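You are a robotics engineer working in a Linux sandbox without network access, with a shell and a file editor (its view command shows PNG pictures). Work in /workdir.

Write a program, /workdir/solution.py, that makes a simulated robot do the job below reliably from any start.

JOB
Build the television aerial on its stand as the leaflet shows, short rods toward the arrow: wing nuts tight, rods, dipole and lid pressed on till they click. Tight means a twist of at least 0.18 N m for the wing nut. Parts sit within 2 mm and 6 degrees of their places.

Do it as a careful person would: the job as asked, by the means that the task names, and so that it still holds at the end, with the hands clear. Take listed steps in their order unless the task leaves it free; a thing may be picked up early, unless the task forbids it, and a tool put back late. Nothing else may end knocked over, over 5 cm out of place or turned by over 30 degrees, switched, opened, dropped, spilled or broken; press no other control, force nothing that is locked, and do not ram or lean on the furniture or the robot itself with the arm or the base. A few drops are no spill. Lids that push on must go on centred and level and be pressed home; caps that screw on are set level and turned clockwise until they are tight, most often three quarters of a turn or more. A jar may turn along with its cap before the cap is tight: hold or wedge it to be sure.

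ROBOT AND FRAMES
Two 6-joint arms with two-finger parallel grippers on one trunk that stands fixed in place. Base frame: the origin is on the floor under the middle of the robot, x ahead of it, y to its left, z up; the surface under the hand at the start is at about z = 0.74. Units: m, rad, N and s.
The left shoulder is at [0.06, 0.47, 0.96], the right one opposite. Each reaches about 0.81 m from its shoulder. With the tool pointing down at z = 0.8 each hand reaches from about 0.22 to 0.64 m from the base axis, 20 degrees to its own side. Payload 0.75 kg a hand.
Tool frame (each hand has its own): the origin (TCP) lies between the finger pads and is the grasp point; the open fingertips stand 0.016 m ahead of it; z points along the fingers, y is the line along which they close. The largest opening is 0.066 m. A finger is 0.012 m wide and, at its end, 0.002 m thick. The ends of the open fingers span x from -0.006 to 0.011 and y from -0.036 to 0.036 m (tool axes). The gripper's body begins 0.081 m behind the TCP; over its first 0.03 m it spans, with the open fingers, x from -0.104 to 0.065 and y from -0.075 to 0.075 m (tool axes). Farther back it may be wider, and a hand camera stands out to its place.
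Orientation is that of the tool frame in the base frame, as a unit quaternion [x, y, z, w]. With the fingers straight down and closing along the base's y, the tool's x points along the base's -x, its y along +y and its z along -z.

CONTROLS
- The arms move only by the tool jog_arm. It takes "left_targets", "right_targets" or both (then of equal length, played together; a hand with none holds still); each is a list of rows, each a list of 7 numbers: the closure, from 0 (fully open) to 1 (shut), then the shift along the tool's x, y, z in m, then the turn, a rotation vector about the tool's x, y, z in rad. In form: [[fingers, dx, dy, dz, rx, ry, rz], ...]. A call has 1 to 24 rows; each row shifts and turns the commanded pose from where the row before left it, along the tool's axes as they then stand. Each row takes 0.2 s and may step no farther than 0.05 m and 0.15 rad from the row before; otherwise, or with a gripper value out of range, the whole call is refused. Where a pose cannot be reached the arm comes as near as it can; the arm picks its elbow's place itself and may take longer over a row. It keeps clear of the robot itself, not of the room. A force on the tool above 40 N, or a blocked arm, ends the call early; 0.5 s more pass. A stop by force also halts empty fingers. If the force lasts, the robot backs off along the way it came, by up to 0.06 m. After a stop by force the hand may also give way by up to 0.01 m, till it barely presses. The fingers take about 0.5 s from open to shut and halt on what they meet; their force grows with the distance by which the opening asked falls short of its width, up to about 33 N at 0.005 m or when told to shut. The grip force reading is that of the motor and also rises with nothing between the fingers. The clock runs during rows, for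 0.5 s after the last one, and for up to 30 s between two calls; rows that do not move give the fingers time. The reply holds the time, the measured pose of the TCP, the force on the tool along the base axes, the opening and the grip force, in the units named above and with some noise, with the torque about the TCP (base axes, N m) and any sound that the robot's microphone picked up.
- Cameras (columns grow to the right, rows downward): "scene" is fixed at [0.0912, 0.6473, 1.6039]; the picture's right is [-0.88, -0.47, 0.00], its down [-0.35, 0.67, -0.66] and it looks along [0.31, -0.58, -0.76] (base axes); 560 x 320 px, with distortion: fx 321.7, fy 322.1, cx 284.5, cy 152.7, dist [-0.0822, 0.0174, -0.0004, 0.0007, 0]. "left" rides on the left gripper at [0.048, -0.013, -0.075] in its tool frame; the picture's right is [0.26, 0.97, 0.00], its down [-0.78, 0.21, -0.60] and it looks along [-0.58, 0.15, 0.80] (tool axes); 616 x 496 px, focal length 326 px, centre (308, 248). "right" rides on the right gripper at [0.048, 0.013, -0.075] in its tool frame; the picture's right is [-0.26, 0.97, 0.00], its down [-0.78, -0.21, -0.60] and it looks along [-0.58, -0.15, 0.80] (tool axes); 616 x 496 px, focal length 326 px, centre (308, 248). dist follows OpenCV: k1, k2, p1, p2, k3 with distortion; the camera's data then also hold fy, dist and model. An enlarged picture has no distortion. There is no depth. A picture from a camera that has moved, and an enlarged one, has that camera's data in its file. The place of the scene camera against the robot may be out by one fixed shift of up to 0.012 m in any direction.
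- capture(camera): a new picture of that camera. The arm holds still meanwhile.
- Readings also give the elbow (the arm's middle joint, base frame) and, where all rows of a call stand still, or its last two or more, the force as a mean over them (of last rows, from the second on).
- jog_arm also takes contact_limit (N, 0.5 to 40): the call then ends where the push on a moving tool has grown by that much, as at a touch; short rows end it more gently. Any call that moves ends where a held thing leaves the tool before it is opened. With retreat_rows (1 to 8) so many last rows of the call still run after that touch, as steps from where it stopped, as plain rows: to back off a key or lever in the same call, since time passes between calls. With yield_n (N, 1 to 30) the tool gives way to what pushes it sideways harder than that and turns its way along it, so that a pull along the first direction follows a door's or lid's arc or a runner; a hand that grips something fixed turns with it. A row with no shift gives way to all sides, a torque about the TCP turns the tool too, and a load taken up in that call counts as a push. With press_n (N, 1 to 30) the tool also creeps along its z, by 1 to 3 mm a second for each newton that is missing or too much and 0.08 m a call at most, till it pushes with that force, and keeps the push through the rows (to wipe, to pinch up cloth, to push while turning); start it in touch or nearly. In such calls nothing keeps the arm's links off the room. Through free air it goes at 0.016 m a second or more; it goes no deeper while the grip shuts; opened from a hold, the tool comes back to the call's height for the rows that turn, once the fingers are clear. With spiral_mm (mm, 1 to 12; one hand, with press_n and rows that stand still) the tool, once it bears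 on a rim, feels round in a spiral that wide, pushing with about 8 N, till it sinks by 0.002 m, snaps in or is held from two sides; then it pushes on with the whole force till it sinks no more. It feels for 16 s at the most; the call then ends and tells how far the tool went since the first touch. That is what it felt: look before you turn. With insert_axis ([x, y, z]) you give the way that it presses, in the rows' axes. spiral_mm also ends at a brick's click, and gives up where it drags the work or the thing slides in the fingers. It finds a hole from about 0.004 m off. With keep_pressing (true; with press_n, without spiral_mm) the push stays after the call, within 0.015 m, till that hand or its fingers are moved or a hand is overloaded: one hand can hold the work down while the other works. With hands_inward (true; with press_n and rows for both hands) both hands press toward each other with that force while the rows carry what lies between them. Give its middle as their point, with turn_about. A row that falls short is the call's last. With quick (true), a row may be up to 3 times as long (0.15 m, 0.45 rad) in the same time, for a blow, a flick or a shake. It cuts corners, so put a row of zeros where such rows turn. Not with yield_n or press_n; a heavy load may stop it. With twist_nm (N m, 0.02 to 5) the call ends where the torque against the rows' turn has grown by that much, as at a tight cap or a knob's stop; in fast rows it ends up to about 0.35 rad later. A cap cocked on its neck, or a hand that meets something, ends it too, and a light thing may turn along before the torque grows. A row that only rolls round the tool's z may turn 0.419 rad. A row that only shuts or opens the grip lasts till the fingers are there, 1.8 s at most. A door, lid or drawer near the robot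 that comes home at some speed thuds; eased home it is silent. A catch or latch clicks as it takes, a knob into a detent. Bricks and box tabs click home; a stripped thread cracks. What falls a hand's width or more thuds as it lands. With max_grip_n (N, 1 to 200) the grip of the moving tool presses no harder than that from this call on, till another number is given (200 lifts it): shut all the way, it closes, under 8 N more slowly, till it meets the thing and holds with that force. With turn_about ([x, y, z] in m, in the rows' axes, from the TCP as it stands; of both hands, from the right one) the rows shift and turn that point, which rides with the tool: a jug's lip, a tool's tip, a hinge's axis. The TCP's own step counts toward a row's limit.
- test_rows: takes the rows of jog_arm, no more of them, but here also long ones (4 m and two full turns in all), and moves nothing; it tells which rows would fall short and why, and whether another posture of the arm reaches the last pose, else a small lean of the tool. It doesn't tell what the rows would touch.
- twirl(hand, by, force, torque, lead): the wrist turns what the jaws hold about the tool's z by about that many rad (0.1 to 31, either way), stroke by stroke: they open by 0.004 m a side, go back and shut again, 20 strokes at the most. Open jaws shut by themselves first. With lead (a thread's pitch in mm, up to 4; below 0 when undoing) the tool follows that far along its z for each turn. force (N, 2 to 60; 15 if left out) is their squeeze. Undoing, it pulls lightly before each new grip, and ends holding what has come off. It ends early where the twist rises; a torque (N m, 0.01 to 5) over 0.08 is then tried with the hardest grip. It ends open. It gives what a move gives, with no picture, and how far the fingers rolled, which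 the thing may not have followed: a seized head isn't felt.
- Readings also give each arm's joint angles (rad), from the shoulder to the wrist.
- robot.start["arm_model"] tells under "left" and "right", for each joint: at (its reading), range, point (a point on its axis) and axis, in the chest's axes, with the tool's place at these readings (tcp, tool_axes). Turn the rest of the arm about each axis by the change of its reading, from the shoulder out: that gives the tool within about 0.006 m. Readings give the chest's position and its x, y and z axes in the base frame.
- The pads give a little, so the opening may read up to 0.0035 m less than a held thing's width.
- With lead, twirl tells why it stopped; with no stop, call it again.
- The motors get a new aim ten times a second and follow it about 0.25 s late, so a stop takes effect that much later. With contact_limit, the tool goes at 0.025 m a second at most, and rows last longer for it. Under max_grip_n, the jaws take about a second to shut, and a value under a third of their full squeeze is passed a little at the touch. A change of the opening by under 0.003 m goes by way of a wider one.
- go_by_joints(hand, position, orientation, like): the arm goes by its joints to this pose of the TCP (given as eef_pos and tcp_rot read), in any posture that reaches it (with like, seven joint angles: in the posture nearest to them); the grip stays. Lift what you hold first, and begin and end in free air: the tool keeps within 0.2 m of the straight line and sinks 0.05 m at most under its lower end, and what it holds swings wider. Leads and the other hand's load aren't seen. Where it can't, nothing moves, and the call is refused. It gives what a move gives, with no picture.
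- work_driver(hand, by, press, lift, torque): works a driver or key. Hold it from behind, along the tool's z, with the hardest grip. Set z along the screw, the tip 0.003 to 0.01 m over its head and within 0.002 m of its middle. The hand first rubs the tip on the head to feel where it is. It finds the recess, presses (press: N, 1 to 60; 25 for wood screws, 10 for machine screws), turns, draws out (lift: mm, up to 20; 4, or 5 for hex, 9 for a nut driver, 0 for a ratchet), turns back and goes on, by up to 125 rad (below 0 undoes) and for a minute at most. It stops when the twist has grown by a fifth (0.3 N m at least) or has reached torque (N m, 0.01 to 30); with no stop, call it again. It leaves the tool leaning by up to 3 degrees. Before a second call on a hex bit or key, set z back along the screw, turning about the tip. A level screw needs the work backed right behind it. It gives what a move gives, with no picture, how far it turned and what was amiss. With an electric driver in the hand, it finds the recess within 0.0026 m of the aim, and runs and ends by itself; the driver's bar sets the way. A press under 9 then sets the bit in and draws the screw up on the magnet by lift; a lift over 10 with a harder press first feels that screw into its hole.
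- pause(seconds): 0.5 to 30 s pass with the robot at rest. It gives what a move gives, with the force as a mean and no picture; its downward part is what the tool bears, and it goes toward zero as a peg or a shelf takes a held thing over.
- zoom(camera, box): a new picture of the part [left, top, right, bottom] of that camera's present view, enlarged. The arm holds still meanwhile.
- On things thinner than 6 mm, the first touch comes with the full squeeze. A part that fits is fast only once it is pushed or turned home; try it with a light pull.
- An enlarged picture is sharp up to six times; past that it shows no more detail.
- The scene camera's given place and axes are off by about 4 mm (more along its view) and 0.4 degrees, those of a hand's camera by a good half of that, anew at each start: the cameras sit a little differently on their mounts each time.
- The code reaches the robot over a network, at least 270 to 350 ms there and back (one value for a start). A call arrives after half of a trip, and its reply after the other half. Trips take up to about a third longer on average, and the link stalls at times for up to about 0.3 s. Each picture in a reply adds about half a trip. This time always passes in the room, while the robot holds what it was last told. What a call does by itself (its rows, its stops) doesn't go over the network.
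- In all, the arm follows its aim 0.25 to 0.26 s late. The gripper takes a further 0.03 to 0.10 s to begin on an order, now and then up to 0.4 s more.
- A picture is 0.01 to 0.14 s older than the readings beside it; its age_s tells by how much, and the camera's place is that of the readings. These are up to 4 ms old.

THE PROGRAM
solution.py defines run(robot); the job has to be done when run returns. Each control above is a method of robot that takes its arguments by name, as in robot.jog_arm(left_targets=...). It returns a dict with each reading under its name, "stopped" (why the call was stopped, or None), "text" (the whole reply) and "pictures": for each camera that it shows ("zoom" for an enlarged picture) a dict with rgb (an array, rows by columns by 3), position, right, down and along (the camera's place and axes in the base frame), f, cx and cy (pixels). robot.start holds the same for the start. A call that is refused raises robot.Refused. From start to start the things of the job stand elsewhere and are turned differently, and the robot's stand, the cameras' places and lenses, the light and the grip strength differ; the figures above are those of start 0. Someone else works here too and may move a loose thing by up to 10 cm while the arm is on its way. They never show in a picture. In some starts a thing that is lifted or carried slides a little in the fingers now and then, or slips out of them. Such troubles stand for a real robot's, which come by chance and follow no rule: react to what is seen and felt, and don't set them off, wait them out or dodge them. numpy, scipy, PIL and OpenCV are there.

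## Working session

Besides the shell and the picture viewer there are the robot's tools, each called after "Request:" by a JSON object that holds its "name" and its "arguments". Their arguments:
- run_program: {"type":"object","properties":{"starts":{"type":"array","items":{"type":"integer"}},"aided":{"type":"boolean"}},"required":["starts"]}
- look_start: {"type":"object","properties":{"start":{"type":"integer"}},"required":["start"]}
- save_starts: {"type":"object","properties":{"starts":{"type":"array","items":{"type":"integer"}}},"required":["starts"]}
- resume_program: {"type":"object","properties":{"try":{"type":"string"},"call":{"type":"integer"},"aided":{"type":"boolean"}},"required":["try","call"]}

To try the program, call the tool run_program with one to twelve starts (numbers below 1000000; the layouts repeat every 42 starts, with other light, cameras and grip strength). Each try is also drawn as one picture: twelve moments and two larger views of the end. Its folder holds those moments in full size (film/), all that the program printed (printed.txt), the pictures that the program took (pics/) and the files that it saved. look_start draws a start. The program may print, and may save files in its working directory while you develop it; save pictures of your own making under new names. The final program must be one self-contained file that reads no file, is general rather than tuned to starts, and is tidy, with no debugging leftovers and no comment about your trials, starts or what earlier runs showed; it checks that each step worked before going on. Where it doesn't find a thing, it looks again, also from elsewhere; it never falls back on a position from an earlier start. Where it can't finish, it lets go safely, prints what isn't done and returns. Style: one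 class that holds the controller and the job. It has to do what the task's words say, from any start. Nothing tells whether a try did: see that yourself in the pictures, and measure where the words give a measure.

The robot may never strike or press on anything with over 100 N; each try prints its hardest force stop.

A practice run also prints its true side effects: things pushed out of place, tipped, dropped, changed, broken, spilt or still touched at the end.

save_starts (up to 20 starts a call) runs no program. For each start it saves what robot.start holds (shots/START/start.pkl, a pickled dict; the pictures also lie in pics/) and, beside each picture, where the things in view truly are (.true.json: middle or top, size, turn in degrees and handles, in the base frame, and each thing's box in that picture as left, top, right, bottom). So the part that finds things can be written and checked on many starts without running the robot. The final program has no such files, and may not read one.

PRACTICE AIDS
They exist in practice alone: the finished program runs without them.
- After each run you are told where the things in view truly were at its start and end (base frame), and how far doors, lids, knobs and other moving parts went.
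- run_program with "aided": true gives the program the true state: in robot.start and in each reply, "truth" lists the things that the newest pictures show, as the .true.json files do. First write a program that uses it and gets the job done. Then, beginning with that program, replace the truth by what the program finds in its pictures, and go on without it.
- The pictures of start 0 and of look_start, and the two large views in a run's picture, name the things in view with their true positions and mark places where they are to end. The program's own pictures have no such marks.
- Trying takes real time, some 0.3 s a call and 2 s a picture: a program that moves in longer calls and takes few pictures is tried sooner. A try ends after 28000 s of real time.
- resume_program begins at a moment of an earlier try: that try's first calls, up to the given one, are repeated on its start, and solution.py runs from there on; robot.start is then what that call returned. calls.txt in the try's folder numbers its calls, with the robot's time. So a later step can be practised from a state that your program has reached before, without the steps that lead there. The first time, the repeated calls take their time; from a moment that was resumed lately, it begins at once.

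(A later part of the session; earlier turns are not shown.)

View /workdir/tmp/a.png

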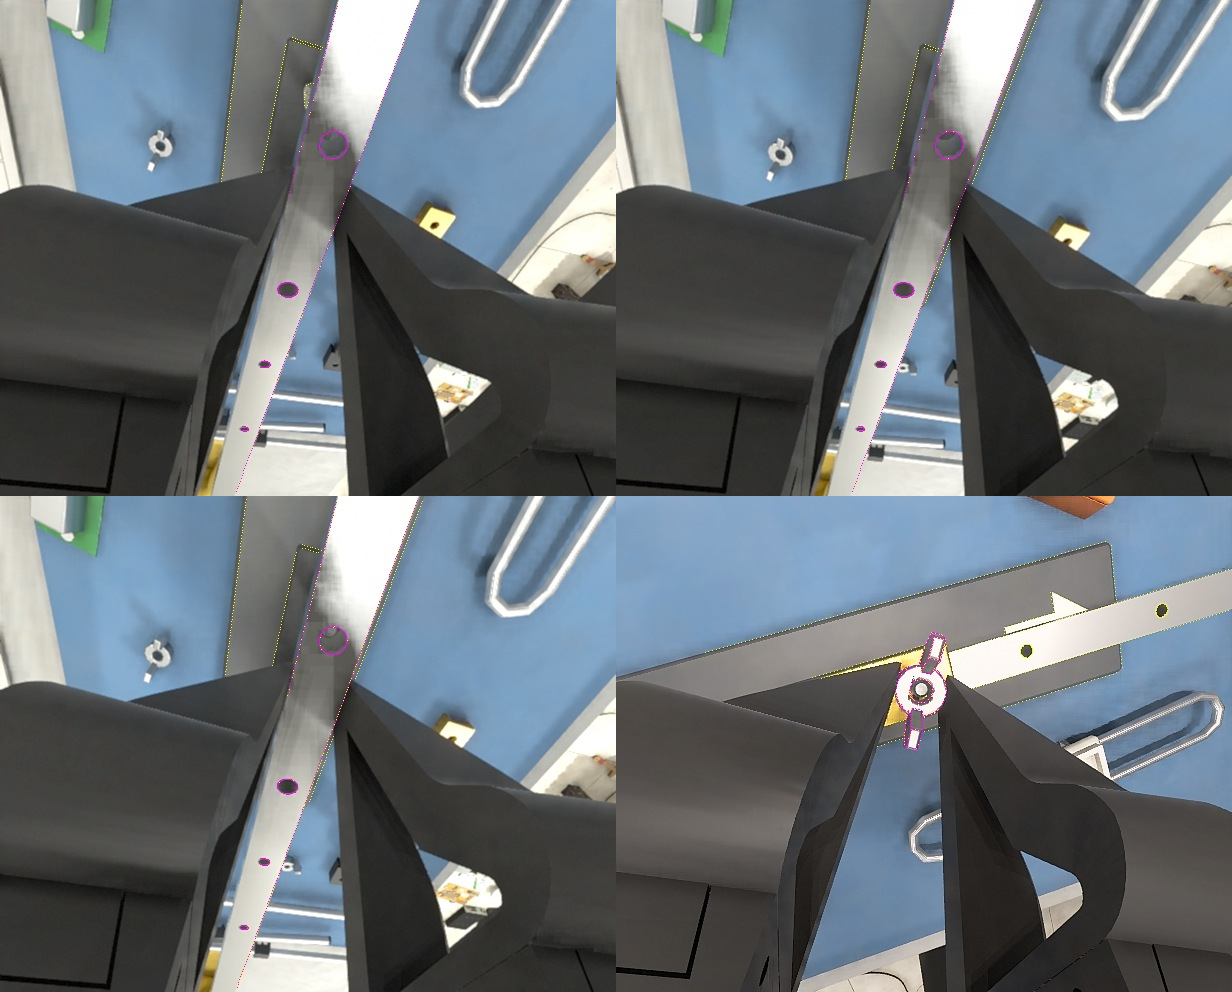

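```bash
cd /workdir && ls -la src && wc -l src/*.py && cat src/mk.sh && cat src/a_base.py
```

```text
total 324
drwxr-xr-x 2 agent agent   4096 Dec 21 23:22 .
drwxr-xr-x 9 agent agent   4096 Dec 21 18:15 ..
-rw-r--r-- 1 agent agent   6689 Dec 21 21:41 a_base.py
-rw-r--r-- 1 agent agent   4426 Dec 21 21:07 b_prim.py
-rw-r--r-- 1 agent agent   4229 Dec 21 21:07 c_parts.py
-rw-r--r-- 1 agent agent  10462 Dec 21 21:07 d_vision.py
-rw-r--r-- 1 agent agent  13096 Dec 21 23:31 e_plan.py
-rw-r--r-- 1 agent agent  10133 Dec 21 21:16 e_spot.py
-rw-r--r-- 1 agent agent  15475 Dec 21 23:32 f_core.py
-rw-r--r-- 1 agent agent   7063 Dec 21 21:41 g_plan.py
-rw-r--r-- 1 agent agent   6109 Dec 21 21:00 h_move.py
-rw-r--r-- 1 agent agent  10998 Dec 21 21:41 h_seek.py
-rw-r--r-- 1 agent agent  15861 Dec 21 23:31 i_job.py
-rw-r--r-- 1 agent agent 109780 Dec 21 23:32 lib.py
-rwxr-xr-x 1 agent agent    200 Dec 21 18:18 mk.sh
-rw-r--r-- 1 agent agent    103 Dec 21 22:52 resume.txt
-rw-r--r-- 1 agent agent    962 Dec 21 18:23 sheet.py
-rw-r--r-- 1 agent agent   3739 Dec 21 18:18 t1.py
-rw-r--r-- 1 agent agent    629 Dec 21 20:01 t10.py
-rw-r--r-- 1 agent agent    631 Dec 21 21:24 t11.py
-rw-r--r-- 1 agent agent    733 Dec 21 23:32 t12.py
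-rw-r--r-- 1 agent agent   2304 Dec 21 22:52 t13.py
-rw-r--r-- 1 agent agent   2006 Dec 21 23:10 t14.py
-rw-r--r-- 1 agent agent   1181 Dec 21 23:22 t15.py
-rw-r--r-- 1 agent agent    988 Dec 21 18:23 t2.py
-rw-r--r-- 1 agent agent   1660 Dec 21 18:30 t3.py
-rw-r--r-- 1 agent agent   1021 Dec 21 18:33 t4.py
-rw-r--r-- 1 agent agent   1055 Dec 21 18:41 t5.py
-rw-r--r-- 1 agent agent   3188 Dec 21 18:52 t6.py
-rw-r--r-- 1 agent agent   2979 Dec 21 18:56 t7.py
-rw-r--r-- 1 agent agent   1729 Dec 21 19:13 t8.py
-rw-r--r-- 1 agent agent   1321 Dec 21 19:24 t9.py
-rw-r--r-- 1 agent agent   3662 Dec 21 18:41 tcommon.py
-rw-r--r-- 1 agent agent   5239 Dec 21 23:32 z_dev.py
   216 src/a_base.py
    86 src/b_prim.py
    84 src/c_parts.py
   197 src/d_vision.py
   253 src/e_plan.py
   168 src/e_spot.py
   297 src/f_core.py
   109 src/g_plan.py
   103 src/h_move.py
   192 src/h_seek.py
   289 src/i_job.py
  2071 src/lib.py
    16 src/sheet.py
    53 src/t1.py
    11 src/t10.py
    14 src/t11.py
    15 src/t12.py
    29 src/t13.py
    26 src/t14.py
    27 src/t15.py
    12 src/t2.py
    27 src/t3.py
    12 src/t4.py
    13 src/t5.py
    46 src/t6.py
    46 src/t7.py
    31 src/t8.py
    17 src/t9.py
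    69 src/tcommon.py
    77 src/z_dev.py
  4606 total
#!/bin/bash
cd /workdir/src; cat a_base.py b_prim.py c_parts.py d_vision.py $(ls e_*.py 2>/dev/null) f_core.py $(ls g_*.py h_*.py i_*.py 2>/dev/null) z_dev.py > lib.py; cat lib.py $1 > ../solution.py
"""Builds the television aerial on its stand, in the order of the leaflet.

The parts are found in the hand cameras' pictures by fitting their edges. One Kalman filter keeps the poses of all
parts together with the errors of both arms, so that each picture also tells where the hand truly is.
"""
import itertools
import math
from types import SimpleNamespace as Rec

import cv2
import numpy as np
from scipy.spatial import cKDTree
from scipy.spatial.transform import Rotation

# ---------------------------------------------------------------- frames
MM, DEG = 1e-3, np.pi / 180
UP = np.array([0.0, 0.0, 1.0])
DOWN = np.diag([-1.0, 1.0, -1.0])


def rx(a):
    c, s = math.cos(a), math.sin(a)
    return np.array([[1, 0, 0], [0, c, -s], [0, s, c]])


def ry(a):
    c, s = math.cos(a), math.sin(a)
    return np.array([[c, 0, s], [0, 1, 0], [-s, 0, c]])


def rz(a):
    c, s = math.cos(a), math.sin(a)
    return np.array([[c, -s, 0], [s, c, 0], [0, 0, 1]])


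def turn(vector):
    return cv2.Rodrigues(np.array(vector, float))[0]


def rotvec(R):
    v = np.array([R[2, 1] - R[1, 2], R[0, 2] - R[2, 0], R[1, 0] - R[0, 1]]) / 2
    s, c = math.sqrt(v @ v), (R[0, 0] + R[1, 1] + R[2, 2] - 1) / 2
    if c < -0.9:
        return Rotation.from_matrix(R).as_rotvec()
    return v * (math.atan2(s, c) / s) if s > 1e-12 else v


def frame(R=None, p=(0, 0, 0)):
    T = np.eye(4)
    if R is not None:
        T[:3, :3] = R
    T[:3, 3] = p
    return T


def shift(x=0.0, y=0.0, z=0.0):
    return frame(None, (x, y, z))


def inv(T):
    return frame(T[:3, :3].T, -T[:3, :3].T @ T[:3, 3])


def norm(v):
    return float(np.linalg.norm(v))


def unit(v):
    return np.asarray(v, float) / norm(v)


def move(T, points):
    return points @ T[:3, :3].T + T[:3, 3]


def nudge(T, x):
    """T after a shift x[:3] and a turn x[3:] in its own axes."""
    return T @ frame(turn(x[3:]), x[:3])


def offset(T, U):
    """The nudge that takes T to U."""
    D = inv(T) @ U
    return np.concatenate([D[:3, 3], rotvec(D[:3, :3])])


def adjoint(T):
    """Carries a nudge of a frame over to the frame that lies at T in it."""
    R, (x, y, z) = T[:3, :3].T, T[:3, 3]
    A = np.zeros((6, 6))
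    A[:3, :3] = A[3:, 3:] = R
    A[:3, 3:] = R @ np.array([[0, z, -y], [-z, 0, x], [y, -x, 0]])
    return A


def spread(*values):
    """Six standard deviations from mm and degrees."""
    return np.array(values, float) * [MM, MM, MM, DEG, DEG, DEG]


def heading(T):
    return math.atan2(T[1, 0] - T[0, 1], T[0, 0] + T[1, 1])


def tilt(T):
    return math.acos(min(1.0, max(-1.0, T[2, 2])))


def wrap(angle, period=2 * np.pi):
    return (angle + period / 2) % period - period / 2


def tool_axes(yaw, pitch=0.0, roll=0.0):
    """Fingers down and closing along y, then leaned about that line (pitch), across it (roll) and turned."""
    return rz(yaw) @ rx(roll) @ ry(-pitch) @ DOWN


def lifted(T, height):
    return shift(z=height) @ T


def backed(T, distance):
    return T @ shift(z=-distance)


def turned(T, vector, point):
    """T turned about a point, both in the base frame."""
    R = turn(vector)
    return frame(R, point - R @ point) @ T


# ---------------------------------------------------------------- the arms
HANDS = ('left', 'right')
OTHER = {'left': 'right', 'right': 'left'}
SIDE = {'left': 1.0, 'right': -1.0}
SHOULDER = {hand: np.array([0.06, 0.47 * side, 0.96]) for hand, side in SIDE.items()}
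LOWEST = np.array([-3.0, -1.75, 0.40, -3.0, 0.25, -2.98])
HIGHEST = np.array([3.0, 1.22, 3.0, 3.0, 2.14, 2.98])
LINKS = ((0, 0, 0), (0, 0, 0), (0.0595, 0, 0.3), (0, 0, 0.2), (0, 0, 0.1), (0, 0, 0.1998))
MASSES = (0.0, 0.8, 0.35, 0.4, 0.1, 0.6)
MASS_PLACES = np.array([(0, 0, 0), (0.02, 0, 0.2), (0, 0, 0.1), (0, 0, 0.05), (0, 0, 0.05), (0, 0, -0.075)])
OPENING = 0.066
PAD = np.array([3.5, 0, 12]) * MM


def links(hand, q):
    """The frame of each link in the base frame, the tool's last, and the joints' axes."""
    T, frames, axes = frame(None, SHOULDER[hand]), [], []
    for i, link in enumerate(LINKS):
        rolls = i in (0, 3, 5)
        T = T @ frame(rz(-SIDE[hand] * q[i]) if rolls else ry(q[i]), link)
        frames.append(T)
        axes.append(-SIDE[hand] * T[:3, 2] if rolls else T[:3, 1])
    return np.array(frames), np.array(axes)


def forward(hand, q):
    return links(hand, q)[0][-1]


def jacobian(hand, q):
    """The tool's nudge for a turn of each joint."""
    frames, axes = links(hand, q)
    R = frames[-1, :3, :3]
    return np.hstack([np.cross(axes, frames[-1, :3, 3] - frames[:, :3, 3]) @ R, axes @ R]).T


def gravity_load(hand, q):
    frames, axes = links(hand, q)
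    places = np.einsum('kij,kj->ki', frames[:, :3, :3], MASS_PLACES) + frames[:, :3, 3]
    moments = [(np.array(MASSES[i:]) @ (places[i:] - frames[i, :3, 3])) for i in range(6)]
    return (np.cross(moments, -9.8 * UP) * axes).sum(1)


def within_range(q, margin):
    return (q >= LOWEST + margin).all() and (q <= HIGHEST - margin).all()


def inverse(hand, T, margin=0.0):
    """Joint angles with the elbow up for a tool pose, or None."""
    x, y, z = T[:3, 3] - 0.1998 * T[:3, 2] - SHOULDER[hand]
    upper, bend = math.hypot(0.0595, 0.3), math.atan2(0.0595, 0.3)
    cosine = (x * x + y * y + z * z - upper ** 2 - 0.09) / (0.6 * upper)
    if abs(cosine) > 1:
        return None
    waist, elbow = math.atan2(y, x), math.acos(cosine)
    shoulder = math.atan2(math.hypot(x, y), z) - math.atan2(0.3 * math.sin(elbow), upper + 0.3 * cosine) - bend
    M, s = (rz(waist) @ ry(shoulder + elbow + bend)).T @ T[:3, :3], -SIDE[hand]
    q = np.array([s * waist, shoulder, elbow + bend, s * math.atan2(M[1, 2], M[0, 2]), tilt(M), s * math.atan2(M[2, 1], -M[2, 0])])
    return q if within_range(q, margin) else None


def read_pose(reply, hand):
    return frame(Rotation.from_quat(reply[hand + '_tcp_rot']).as_matrix(), reply[hand + '_eef_pos'])


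def joints_at(hand, q, T):
    """The joint angles near q that give the tool pose T."""
    for _ in range(2):
        q = q + np.linalg.lstsq(jacobian(hand, q), offset(forward(hand, q), T), rcond=1e-3)[0]
    return q


def read_joints(reply, hand):
    """Joint angles from the coarse joint readings, made finer by the tool's pose."""
    q = np.delete(np.array(reply[hand + '_joint angles'], float), 2)
    weight = 1 / np.array([1e-4, 1e-4, 1e-4, 8e-4, 8e-4, 8e-4])
    J = jacobian(hand, q) * weight[:, None]
    return q + np.linalg.solve(J.T @ J + np.eye(6) / 8e-4 ** 2, J.T @ (weight * offset(forward(hand, q), read_pose(reply, hand))))


def camera_pose(picture):
    u, _, v = np.linalg.svd(np.array([picture['right'], picture['down'], picture['along']], float).T)
    return frame(u @ v, picture['position'])
```

```bash
cd /workdir && cat src/i_job.py
```

```text
    # ---- taking and setting down
    def look(self, hand, names, **slacks):
        """Takes a picture and fits the named parts in it. Returns those that were found."""
        view = self.picture(hand)
        return [name for name in names if self.locate(view, name, slacks.get(name))]

    def neighbours(self, point, reach, without=()):
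        """The parts within reach of a point, the nearest first."""
        gaps = {name: distance(SHAPES[kind], move(inv(T), point[None]), reach) for name, (kind, T) in self.layout().items() if name not in without}
        return sorted((name for name in gaps if gaps[name] < reach), key=gaps.get)

    def widest(self, T, least, points):
        """The widest opening of the fingers that leaves them room at T."""
        return next((width for width in (OPENING, 0.05, 0.036) if width > least and hand_room(T, width, points) > 0.006), least)

    def holds(self, hand):
        return self.width(hand) > 0.004

    def take(self, name, way):
        """Picks a part up. False if it has to be planned anew."""
        hand, planned = way.hand, self.pose(name)
        self.park(OTHER[hand])
        goal = lambda back=0.0: backed(self.pose(name) @ way.G, back)
        self.travel(hand, self.joints_for(hand, goal(0.048)), self.widest(goal(0.048), way.opening, self.obstacles(self.layout())))
        self.loosen(name, spread(1, 1, 0.5, 1, 1, 2))
        others = self.neighbours(planned[:3, 3], 0.07, [name])[:3]
        if name not in self.look(hand, [name] + others, **{name: spread(8, 8, 4, 8, 8, 8)}):
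            self.forget(name)
            return False
        self.ground(name)
        change = offset(planned, self.pose(name))
        log('take', name, hand, 'change', mm(change), 'opening', round(way.opening, 3), 'lean', round(lean(goal()) / DEG))  # dev
        if (norm(change[3:]) > 7 * DEG or self.joints_for(hand, goal(), -0.02) is None
                or hand_room(goal(), way.opening, self.obstacles(self.layout(), name)) < -0.0005):
            return False
        self.glide(hand, goal(0.018), closure=1 - way.opening / OPENING)
        self.loosen(name, spread(0.5, 0.5, 0.2, 0.5, 0.5, 1))
        if not self.look(hand, [name], **{name: spread(4, 4, 2, 4, 4, 4)}):
            raise RuntimeError(f'the {name} is not to be seen from close by')
        self.glide(hand, goal(0.008))
        self.settle(hand, goal(0.008), 0.0015)
        self.glide(hand, goal())
        log('   grasp error', mm(offset(goal(), self.pose(hand))))  # dev
        self.set_fingers(hand, 0)
        state(self, hand, 'gripped')  # dev
        self.attach(name, hand)
        self.loosen(name, spread(0.8, 0.8, 0.8, 3, 3, 3))
        self.squeeze(hand, name, way)
        if not -0.005 < self.width(hand) - way.grip.width < 0.0025:
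            self.let_go(hand, way.opening)
            self.forget(name)
            return False
        self.glide(hand, lifted(self.pose(hand), 0.008))
        self.grip[hand] = way.grip
        if not self.holds(hand):
            raise RuntimeError(f'the {name} slipped out')
        return True

    def squeeze(self, hand, name, way):
        """Takes in that the jaws have turned and centred the part."""
        node = self.nodes[name]
        line = node.T[:3, :3] @ way.grip.G[:3, 1]
        node.T = turned(node.T, np.cross(line, [0, 1, 0]), PAD)
        node.T[1, 3] -= move(node.T @ way.grip.G, PAD)[1]

    def let_go(self, hand, width, parent=None):
        """Opens the fingers that far and draws them back."""
        name = self.load(hand)
        self.relax(hand)
        self.attach(name, parent)
        self.loosen(name, spread(1, 1, 1.5, 2, 2, 2))
        self.set_fingers(hand, min(width, OPENING))
        self.glide(hand, backed(self.pose(hand), 0.04))

    def hover(self, hand, name, goal, heights, others):
        """Brings a held part over its goal, looking on the way down, and from the side if it hides what lies below."""
        heights = [h for h in heights if self.joints_for(hand, goal(h), 0.02) is not None]
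        if not heights:
            raise RuntimeError(f'the place for the {name} is out of reach')
        self.travel(hand, self.joints_for(hand, goal(heights[0])))
        found = self.look(hand, [name] + others, **{name: spread(6, 6, 6, 8, 8, 8)})
        for side in (0.025, -0.025) if others else ():
            aside = self.joints_for(hand, goal(heights[0]) @ shift(y=side), 0.02)
            log('   doubt', mm(self.doubt(name, others[0])))  # dev
            if (others[0] not in found or self.doubt(name, others[0])[:2].max() > 0.0008) and aside is not None:
                self.travel(hand, aside)
                found = self.look(hand, [name] + others, **{others[0]: spread(3, 3, 1, 0.2, 0.2, 0.5)})
                self.travel(hand, self.joints_for(hand, goal(heights[0])))
        for height in heights[1:]:
            self.glide(hand, goal(height))
            if not self.holds(hand):
                raise RuntimeError(f'the {name} slipped out')
            found = self.look(hand, [name] + others, **{name: spread(3, 3, 3, 5, 5, 5)})
        return found

    def set_down(self, hand, stage):
        name = self.load(hand)
        kind = self.nodes[name].kind
        def goal(height):
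            return lifted(stage.T, height + MAT - lowest(SHAPES[kind], stage.T)) @ inv(self.nodes[name].T)
        self.hover(hand, name, goal, (0.015,), [])
        self.glide(hand, goal(0.004))
        self.glide(hand, goal(-0.002), 0.003)
        self.let_go(hand, self.grip[hand].width + 0.008)
        self.transfers += 1
        if tilt(inv(stage.T) @ stage.lands) > 0.05 or tilt(stage.lands) > 0.1:
            self.forget(name)
        else:
            self.nodes[name].T = frame(rz(heading(self.pose(name))), (*self.pose(name)[:2, 3], stage.lands[2, 3]))

    # ---- screwing
    def stroke(self, hand, middle, end, width, **options):
        """Sets the fingers and then rolls them about their middle to that angle; False if that was stopped."""
        start = offset(middle, self.pose(hand))[5]
        poses = [rolled(middle, angle) for angle in np.linspace(start, end, int(abs(end - start) / 0.4) + 2)[1:]]
        aims = [self.aim[hand]] + self.aims_along(hand, self.through(hand, poses, np.inf))
        return not self.call('jog_arm', **self.rows(hand, aims, 1 - width / OPENING), quick=True, **options)['stopped']

    def twist(self, hand):
        """The torque with which the wrist turns clockwise."""
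        return -float(self.pose(hand)[:3, 2] @ self.reply[hand + '_ft_torque'])

    def find_nut(self, hand, name, step, others):
        """Looks for a nut on its stud. Returns how far it is above its seat, or None."""
        view, seat, fits = self.picture(hand), lifted(step.seats[0], -step.thread), []
        for other in others:
            self.locate(view, other)
        for height, yaw in itertools.product((0.001, 0.0045), np.arange(6) * np.pi / 6):
            T = seat @ frame(rz(yaw), (0, 0, height))
            self.add(name, step.on, T, spread(0.5, 0.5, 2.5, 1, 1, 12))
            fits.append((self.match(view, name, tries=0), T))
        found, T = max(fits, key=lambda item: item[0].score if item[0] else 0)
        self.add(name, step.on, T, spread(0.5, 0.5, 2.5, 1, 1, 12))
        return offset(seat, self.nodes[name].T)[2] if found and self.locate(view, name, tries=0) else None

    def spin(self, hand, name, middle):
        """Turns a nut by its hub and wings, half a turn a stroke. True if it has become tight."""
        angle = lambda: offset(middle, self.pose(hand))[5]
        self.stroke(hand, middle, wrap(heading(inv(middle) @ self.pose(name) @ frame(DOWN)), np.pi), CLEAR)
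        for k in range(18):
            if angle() > np.pi / 2 - 0.25:
                self.stroke(hand, middle, angle() - np.pi, CLEAR)
            stopped = not self.stroke(hand, middle, np.pi / 2, DRIVE, twist_nm=0.3)
            state(self, hand, f'stroke {k} twist {self.twist(hand):.2f} off {mm(offset(rolled(middle, angle()), self.pose(hand)))}')  # dev
            if norm(offset(rolled(middle, angle()), self.pose(hand))[:2]) > 0.007:
                return False
            for _ in range(5 * stopped):
                if angle() < STROKE / 2 - 0.1:
                    self.stroke(hand, middle, angle() + 0.16, DRIVE)
                    state(self, hand, f'tighten twist {self.twist(hand):.2f} at {angle():.2f}')  # dev
                    if self.twist(hand) > 0.4:
                        return True
        return False

    def screw(self, name, step):
        """Screws a nut that sits on its stud down till it is tight. False if it has come off."""
        seat, tight = lambda: (self.pose(step.on) @ lifted(step.seats[0], -step.thread))[:3, 3], False
        others = self.fixture(step, seat())
        way = min(filter(None, (turning_way(hand, seat(), self.obstacles(self.layout(), name)) for hand in HANDS)), key=lambda way: way.cost)
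        hand, planned = way.hand, seat()
        log('SCREW', name, hand, 'cost', round(way.cost, 1), 'room', round(way.room * 1e3, 1), 'lean', round(lean(way.T) / DEG))  # dev
        middle = lambda: shift(*(seat() - planned)) @ way.T
        goal = lambda back=0.0: backed(rolled(middle(), 0), back)
        self.park(OTHER[hand])
        for _ in range(5):
            self.travel(hand, self.joints_for(hand, goal(0.035)), CLEAR)
            self.loosen('stand', spread(1, 1, 0.2, 0.05, 0.05, 0.3))
            height = self.find_nut(hand, name, step, others)
            log('NUT', name, height and round(height * 1e3, 1), tight); show_truth(self, hand, 'nut', above=0.8)  # dev
            if height is None:
                self.forget(name)
                return False
            if tight and height < 0.002:
                return True
            self.glide(hand, goal(0.012))
            self.look(hand, others + [name])
            self.glide(hand, goal(0.004))
            self.settle(hand, goal(0.004), 0.001)
            self.glide(hand, goal())
            tight = self.spin(hand, name, middle())
            self.set_fingers(hand, CLEAR)
            self.glide(hand, backed(self.pose(hand), 0.03))
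        raise RuntimeError(f'the {name} does not get tight')

    # ---- mounting
    def fixture(self, step, point):
        """The parts by which the place of a step is told."""
        near = [name for name in self.neighbours(point, 0.05) if name in self.mounted or name == 'stand']
        return [step.on] + [name for name in near if name != step.on][:3]

    def lower(self, hand, goal, height, first):
        """Lowers a held part step by step until it bears on something, or is below its seat.

        Near a touch the shoulder does it: whether that sticks or slips, the part stays on its line."""
        stalls = 0
        while stalls < 3 and height() > -0.003:
            before = height()
            if 0.005 < before < first - 0.004:
                self.glide(hand, goal(max(before - 0.009, 0.002)))
            else:
                self.ease(hand, goal(min(before - 0.003, max(first - 0.002, before - 0.005))), [1, 3, 4, 5])
            state(self, hand, f'lower {mm(offset(goal(0) @ self.nodes[self.load(hand)].T, self.pose(self.load(hand))))}')  # dev
            stalls = stalls + 1 if before - height() < 0.001 else 0
            if self.bearing(hand) > 7 or self.clicked:
                return

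    def press(self, hand):
        """Presses down harder and harder until there is a click."""
        for _ in range(7):
            if self.clicked or self.bearing(hand) > 24:
                return
            self.push(hand, 4)
            state(self, hand, 'push')  # dev

    def insert(self, hand, name, step, seat, others):
        """Brings a part that hovers over its seat down on it. Where it is blocked, it tries the places round about."""
        height = lambda: offset(self.pose(step.on) @ seat, self.pose(name))[2]
        blocked, self.clicked = step.first, False
        for aside in PECKS:
            goal = lambda z: self.pose(step.on) @ seat @ shift(*aside, z) @ inv(self.nodes[name].T)
            self.settle(hand, goal(blocked + 0.005))
            self.lower(hand, goal, height, step.first)
            if step.clicks and height() < step.first - 0.003:
                self.press(hand)
            log('PECK', name, aside * 1e3, mm(offset(self.pose(step.on) @ seat, self.pose(name))), self.clicked); show_truth(self, hand, step.kind, above=0.8)  # dev
            if self.clicked or height() < (0.0012 if step.thread or step.clicks else 0.003):
                return
            blocked = min(height(), step.first)
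            self.glide(hand, goal(blocked + 0.009))
            if not self.holds(hand):
                raise RuntimeError(f'the {name} slipped out')
            self.glide(hand, goal(blocked + 0.006))
            self.loosen('stand', spread(0.5, 0.5, 0.1, 0.02, 0.02, 0.1))
            self.loosen(name, spread(0.3, 0.3, 0.5, 1, 1, 0.5))
            self.look(hand, [name] + others, **{name: spread(3, 3, 3, 5, 5, 5)})
        raise RuntimeError(f'the {name} does not go on')

    def mount(self, hand, step):
        """Puts the held part on its seat. True if it sits there."""
        name = self.load(hand)
        width, others = self.grip[hand].width, self.fixture(step, (self.pose(step.on) @ step.seats[0])[:3, 3])
        cost, seat = seat_option(hand, inv(self.nodes[name].T), width, step, self.pose(step.on), self.obstacles(self.layout(), name))
        log('mount', name, hand, 'cost', round(cost, 1), others)  # dev
        if cost == np.inf:
            cost, seat = seat_option(hand, self.grip[hand].G, width, step, self.pose(step.on), self.obstacles(self.layout(), name))
        def goal(height):
            return lifted(self.pose(step.on) @ seat, height) @ inv(self.nodes[name].T)
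        self.loosen('stand', spread(1, 1, 0.2, 0.05, 0.05, 0.3))
        self.hover(hand, name, goal, step.first + np.array([0.025, 0.007]), others)
        log('   doubt', mm(self.doubt(name, step.on)), 'lean', round(lean(self.pose(hand)) / DEG))  # dev
        self.checkpoint('hover ' + name)  # dev
        where = lambda: mm(offset(self.pose(step.on) @ seat, self.pose(name)))  # dev
        self.insert(hand, name, step, seat, others)
        self.let_go(hand, width + 0.008, step.on)
        if step.thread:
            self.checkpoint('set ' + name)  # dev
            if not self.screw(name, step):
                raise RuntimeError('nut lost')
        else:
            self.set_fingers(hand, self.widest(self.pose(hand), width + 0.008, self.obstacles(self.layout())))
            self.look(hand, others + [name], **{name: spread(4, 4, 5, 6, 6, 6)})
            log('PLACED', name, where(), mm(self.doubt(name, step.on)))
            show_truth(self, hand, step.kind, above=0.8)
            self.tie(name, step.on, seat, spread(0.4, 0.4, 0.4, 0.7, 0.7, 0.7))
        self.mounted.append(name)
        return True

    def advance(self, step):
        """Takes the next action toward a step. True once its part is mounted."""
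        if self.lost_at is not None:
            self.seek()
        name, way = self.best_way(step)
        if way is None:
            raise RuntimeError(f'no way to take a {step.kind}')
        log('WAY', name, way.hand, round(way.cost, 1), 'staged' if way.stage else 'direct', way.skew)  # dev
        if way.stage is None:
            for other in self.layout():
                aside = other not in self.mounted + ['stand', name] and self.clearing(other, name)
                if aside:
                    name, way = other, aside
                    log('CLEARING', name)  # dev
                    break
        if not self.take(name, way):
            return False
        if way.stage:
            self.set_down(way.hand, way.stage)
            return False
        return self.mount(way.hand, step)
```

```bash
cd /workdir && cat src/f_core.py
```

```text
# ---------------------------------------------------------------- the controller and the job
JOINT_ERRORS = np.array([[0.014, 0.016, 0.02, 0.028, 0.034, 0.034], [0, 0.0015, 0.003, 0.02, 0.02, 0], [0.003] * 6, [0.003] * 6])
WOBBLE = spread(0.8, 0.8, 0.8, 0.18, 0.18, 0.12)
FIT_NOISE = spread(0.12, 0.12, 0.12, 0.1, 0.1, 0.1)
MAT_NOISE = spread(3, 5, 4, 0.5, 0.5, 0.4)
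SAG = np.array([0, 0.025, 0.004, 0, 0.002, 0])
PLAY = np.array([0.0024, 0.019, 0.006, 0.0015, 0.003, 0.0024])
STIFFNESS = np.array([300.0, 530, 300, 100, 130, 30])
PECKS = np.array([(0, 0), (0, 0), (0, -1), (0, 1), (-1, 0), (1, 0), (-1, -1), (1, 1), (1, -1), (-1, 1)]) * 1.2 * MM


class AerialBuilder:
    def __init__(self, robot):
        self.robot, self.reply = robot, robot.start
        self.q = {hand: read_joints(robot.start, hand) for hand in HANDS}
        self.aim = {hand: self.q[hand].copy() for hand in HANDS}
        self.play = {hand: np.zeros(6) for hand in HANDS}
        self.closure, self.grip = dict.fromkeys(HANDS, 0.0), dict.fromkeys(HANDS)
        self.lens = {hand: inv(read_pose(robot.start, hand)) @ camera_pose(robot.start['pictures'][hand]) for hand in HANDS}
        self.nodes, self.P = {}, np.zeros((0, 0))
        self.steps, self.mounted, self.transfers, self.lost_at, self.clicked = list(LEAFLET), [], 0, None, False
        self.add('mat', None, shift(0.48, 0, MAT), spread(50, 80, 0.3, 0.03, 0.03, 0.5))
        for hand in HANDS:
            self.add(hand + ' base', None, frame(None, SHOULDER[hand]), spread(3, 3, 3, 0.35, 0.35, 0.2))
            self.add(hand + ' arm', hand + ' base', None, JOINT_ERRORS.ravel() + 1e-9, hand=hand, errors=np.zeros((4, 6)))
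            self.add(hand + ' wrist', hand + ' arm', np.eye(4), spread(1.2, 1.2, 1.2, 0.3, 0.3, 0.5))
            self.add(hand, hand + ' wrist', np.eye(4), WOBBLE)
            self.add(hand + ' camera', hand, self.lens[hand], spread(1.7, 1.7, 3.2, 0.25, 0.25, 0.25))
            self.find_fingers(hand, make_view(robot.start['pictures'][hand]))

    # ---- the filter: a tree of frames with one covariance
    def add(self, name, parent, T, deviations, **more):
        """Enters a frame, or starts it anew, at T in its parent."""
        size, count = len(self.P), len(deviations)
        at = self.nodes[name].at if name in self.nodes else slice(size, size + count)
        if at.stop > size:
            self.P = np.pad(self.P, (0, count))
        self.P[at], self.P[:, at] = 0, 0
        self.P[at, at] = np.diag(np.square(deviations))
        kept = vars(self.nodes[name]) if name in self.nodes else {'kind': None}
        self.nodes[name] = Rec(**{**kept, 'parent': parent, 'T': T, 'at': at, **more})

    def joint_errors(self, hand, q):
        terms = np.array([np.ones(6), gravity_load(hand, q), np.sin(q), np.cos(q)])
        return (terms * self.nodes[hand + ' arm'].errors).sum(0), terms

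    def chain(self, name):
        """A frame's pose in the base frame, and how each entry of the state nudges it."""
        if name is None:
            return np.eye(4), np.zeros((6, len(self.P)))
        node = self.nodes[name]
        T, J = self.chain(node.parent)
        step, own = node.T, np.eye(6)
        if step is None:
            errors, terms = self.joint_errors(node.hand, self.q[node.hand])
            q = self.q[node.hand] + errors
            step = shift(*-SHOULDER[node.hand]) @ forward(node.hand, q)
            own = np.tile(jacobian(node.hand, q), 4) * terms.ravel()
        J = adjoint(step) @ J
        J[:, node.at] += own
        return T @ step, J

    def pose(self, name):
        node = self.nodes[name]
        if node.T is None:
            return self.chain(name)[0]
        return node.T if node.parent is None else self.pose(node.parent) @ node.T

    def relative(self, name, base):
        (T, J), (B, K) = self.chain(name), self.chain(base)
        D = inv(B) @ T
        return D, J - adjoint(D) @ K

    def doubt(self, name, base=None):
        J = self.relative(name, base)[1]
        return np.sqrt(np.diag(J @ self.P @ J.T))

    def update(self, J, H, pull):
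        """Takes in a measurement of the nudge J, given by its information H and information vector."""
        gain = self.P @ J.T @ np.linalg.inv(np.eye(len(H)) + H @ J @ self.P @ J.T)
        change = gain @ pull
        self.P -= gain @ H @ J @ self.P
        self.P = (self.P + self.P.T) / 2
        for node in self.nodes.values():
            if node.T is None:
                node.errors = node.errors + change[node.at].reshape(4, 6)
            else:
                node.T = nudge(node.T, change[node.at])

    def absorb(self, J, cover, found, noise=FIT_NOISE):
        damp = np.linalg.inv(np.eye(6) + found.H @ np.diag(noise ** 2))
        self.update(J, damp @ found.H, damp @ (found.H + np.linalg.inv(cover)) @ found.away)

    def tie(self, name, base, T, deviations):
        """Takes in that a frame lies at T in another, within deviations along T's axes."""
        D, J = self.relative(name, base)
        H = np.diag(1 / np.square(deviations))
        self.update(J, H, H @ offset(D, T))

    def loosen(self, name, deviations):
        at = self.nodes[name].at
        self.P[at, at] += np.diag(np.square(deviations))

    def attach(self, name, parent):
        node = self.nodes[name]
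        node.T, J = self.relative(name, parent)
        node.parent = parent
        self.P[node.at] = J @ self.P
        self.P[:, node.at] = self.P @ J.T

    def note_joints(self, hand, q):
        """Follows the arm to q; what the model of its errors leaves over fades along the way."""
        node, kept = self.nodes[hand], np.exp(-norm(q - self.q[hand]) / 0.8 - 0.01)
        self.q[hand], node.T = q, nudge(np.eye(4), kept * offset(np.eye(4), node.T))
        self.P[node.at] *= kept
        self.P[:, node.at] *= kept
        self.loosen(hand, WOBBLE * np.sqrt(1 - kept ** 2))

    def joints_for(self, hand, T, margin=0.0):
        """The joint readings at which the tool truly is at T, or None."""
        tool = self.nodes[hand + ' wrist'].T @ self.nodes[hand].T
        q = inverse(hand, shift(*SHOULDER[hand]) @ inv(self.nodes[hand + ' base'].T) @ T @ inv(tool), -0.12)
        if q is not None:
            q = q - self.joint_errors(hand, q - self.nodes[hand + ' arm'].errors[0])[0]
        return q if q is not None and within_range(q, margin) else None

    # ---- looking
    def width(self, hand):
        return float(self.reply[hand + '_gripper_width'])

    def find_fingers(self, hand, view):
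        """Measures the camera's place on the hand by the edges of the fingers."""
        both = assemble([p for s in (-1, 1) for p in finger_shape(s, 500 * self.width(hand))])
        C, J = self.relative(hand, hand + ' camera')
        cover = J @ self.P @ J.T
        found = search(view, both, C, cover)
        if found and found.score > 0.2:
            self.absorb(J, cover, found)

    def picture(self, hand, point=None, half=None):
        """A new view of the hand's camera; with a point (base frame), enlarged to half that far around it."""
        if point is None:
            picture = self.robot.capture(camera=hand)['pictures'][hand]
        else:
            whole = make_view(self.robot.start['pictures'][hand])
            p = move(inv(self.pose(hand + ' camera')), point)
            reach = np.clip(whole.f * half / p[2] / whole.size[1], 1 / 11, 0.5) * whole.size
            middle = np.clip(project(whole, p), reach, whole.size - reach)
            picture = self.robot.zoom(camera=hand, box=[int(v) for v in (*(middle - reach), *(middle + reach))])['pictures']['zoom']
        self.note_joints(hand, joints_at(hand, self.q[hand], camera_pose(picture) @ inv(self.lens[hand])))
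        return self.view_of(hand, picture)

    def view_of(self, hand, picture):
        view, eye = make_view(picture), inv(self.nodes[hand + ' camera'].T)
        view.hand, view.camera = hand, hand + ' camera'
        view.q, view.width = self.q[hand].copy(), self.width(hand)  # dev
        view.fingers = [(FINGERS[s], eye @ shift(y=s * self.width(hand) / 2)) for s in (-1, 1)]
        return view

    def blockers(self, view, name=None):
        """All but the named part that may stand in the way of a view."""
        eye = inv(self.pose(view.camera))
        return view.fingers + [(SHAPES[kind], eye @ T) for other, (kind, T) in self.layout().items() if other != name]

    def match(self, view, name, slack=np.zeros(6), tries=4):
        """The best fit of a part in a view, given what is known of its place and some more slack; or None."""
        C, J = self.relative(name, view.camera)
        noise = FIT_NOISE * max(1.0, norm(C[:3, 3]) / 0.13)
        cover = J @ self.P @ J.T + np.diag(noise ** 2 + slack ** 2)
        found = search(view, SHAPES[self.nodes[name].kind], C, cover, self.blockers(view, name), tries)
        self.trace_fit(view, name, found, found is not None and found.score >= 0.25 and found.odd < 45, slack.any())  # dev
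        if found is None or found.score < 0.25 or found.odd > 45:
            return None
        found.J, found.cover, found.noise = J, cover, noise
        return found

    def locate(self, view, name, slack=None, tries=4):
        """Takes in the fit of a part in a view. With slack, a clearly better fit farther away wins. Returns the fit or None."""
        found = self.match(view, name, tries=tries)
        if slack is not None:
            other = self.match(view, name, slack, 8)
            if other and (not found or other.score > (1.12 if found.odd < 12 else 1) * found.score):
                self.loosen(name, slack)
                found = other
        if found:
            self.absorb(found.J, found.cover, found, found.noise)
        return found

    # ---- moving
    def call(self, control, **arguments):
        self.reply = getattr(self.robot, control)(**arguments)
        self.clicked |= 'click' in self.reply['text']
        for hand in HANDS:
            q = read_joints(self.reply, hand)
            if hand + '_targets' in arguments or norm(q - self.q[hand]) > 0.003:
                self.note_joints(hand, q)
            if self.reply['stopped'] and 'now the measured one' in self.reply['stopped'] and hand + '_targets' in arguments:
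                self.aim[hand] = q
        return self.reply

    def command(self, hand, aim):
        """Notes a new aim of the motors, and how far it takes up the play that friction leaves each joint."""
        self.play[hand] = np.clip(self.play[hand] + aim - self.aim[hand], -PLAY, PLAY)
        self.aim[hand] = np.array(aim)

    def rows(self, hand, aims, closure=None):
        """Rows for jog_arm that take the commanded joints through the given ones."""
        if closure is not None:
            self.closure[hand] = float(np.clip(closure, 0, 1))
        rows, T = [], forward(hand, self.aim[hand])
        for q in aims:
            step = offset(T, forward(hand, q)).round(4)
            rows.append([self.closure[hand], *step.tolist()])
            T = nudge(T, step)
            self.command(hand, joints_at(hand, np.array(q), T))
        return {hand + '_targets': rows}

    def aims_along(self, hand, path):
        """What to command so that the joints follow a path in spite of their friction."""
        aims, aim, play, last = [], self.aim[hand], self.play[hand], self.q[hand]
        for q in path:
            take_up = (np.sign(q - last) * PLAY - play) * np.minimum(np.abs(q - last) / 0.0015, 1)
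            if abs(take_up[1]) > 0.012:
                aims.append(aim + 0.8 * take_up)
            aim, play, last = aim + take_up + q - last, play + take_up, q
            aims.append(aim)
        return aims

    def line(self, hand, goal, pace):
        """Joint readings along the straight line from the tool's true pose to the goal."""
        start = self.pose(hand)
        way = offset(start, goal)
        count = int(np.ceil(max(norm(way[:3]) / pace, norm(way[3:]) / 0.08, 1e-6)))
        return self.through(hand, [nudge(start, way * (k + 1) / count) for k in range(count)])

    def through(self, hand, poses, slight=0.014):
        """Joint readings for true poses of the tool.

        The shoulder has the most friction: where it would turn only slightly, the other joints stand in for it."""
        path = [self.joints_for(hand, T, -0.04) for T in poses]
        if any(q is None for q in path):
            raise RuntimeError('the place is out of reach')
        if np.abs(np.array(path)[:, 1] - self.q[hand][1]).max() < slight:
            for q in path:
                J = np.diag([1, 1, 1, 0.01, 0.01, 0.01]) @ adjoint(shift(*PAD)) @ jacobian(hand, q)
                q += np.insert(np.linalg.lstsq(np.delete(J, 1, 1), J[:, 1], rcond=None)[0], 1, -1) * (q[1] - self.q[hand][1])
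        return path

    def follow(self, hand, path, closure=None, **options):
        """Takes the joints along a path; False if the move was stopped."""
        aims = self.aims_along(hand, path)
        for k in range(0, len(aims), 24):
            if self.call('jog_arm', **self.rows(hand, aims[k:k + 24], closure), **options)['stopped']:
                return False
        return True

    def glide(self, hand, goal, pace=0.012, closure=None, **options):
        """Moves the tool straight to its goal, pace metres a row."""
        return self.follow(hand, self.line(hand, goal, pace), closure, **options)

    def set_fingers(self, hand, width, **options):
        self.call('jog_arm', **self.rows(hand, [self.aim[hand]], 1 - width / OPENING), **options)

    def ease(self, hand, goal, joints):
        """A short move by those joints alone that takes the foot of the load, or the fingertips, to where the goal has them."""
        T, q = self.pose(hand), self.q[hand].copy()
        W = np.diag([1, 1, 1 if 1 in joints else 0.01, 0.01, 0.01, 0.1]) @ adjoint(frame(T[:3, :3].T)) @ adjoint(shift(*self.tip(hand)))
        q[joints] += np.linalg.lstsq((W @ jacobian(hand, q))[:, joints], W @ offset(T, goal), rcond=None)[0]
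        return self.follow(hand, [q])

    def tip(self, hand):
        return self.nodes[self.load(hand)].T[:3, 3] if self.load(hand) else PAD

    def settle(self, hand, goal, tolerance=0.0005):
        """Corrects what the last move left over sideways. The wrist does it, for it has the least friction."""
        for _ in range(4):
            error = move(goal, self.tip(hand)) - move(self.pose(hand), self.tip(hand))
            log('   settle', (error * 1e3).round(1), mm(offset(self.pose(hand), goal))[3:])  # dev
            if norm(error[:2]) < tolerance:
                return
            if norm(error[:2]) < 0.004:
                self.ease(hand, goal, [3, 4, 5])
            else:
                self.glide(hand, lifted(goal, -max(error[2], 0)))

    def bearing(self, hand):
        """The force with which the hand presses down."""
        return self.reply[hand + '_force'][2]

    def push(self, hand, force):
        """Makes the motors press down harder by that force, so that the tool does not slide sideways."""
        aim, pressure = self.aim[hand], jacobian(hand, self.q[hand])[:3].T @ (self.pose(hand)[2, :3] * -force) / STIFFNESS
        return self.call('jog_arm', **self.rows(hand, [aim + pressure / 2, aim + pressure]))

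    def relax(self, hand, closure=None):
        """Takes the aim of the motors back to where the arm is."""
        self.call('jog_arm', **self.rows(hand, [(self.aim[hand] + self.q[hand] - SAG) / 2, self.q[hand] - SAG], closure))
```

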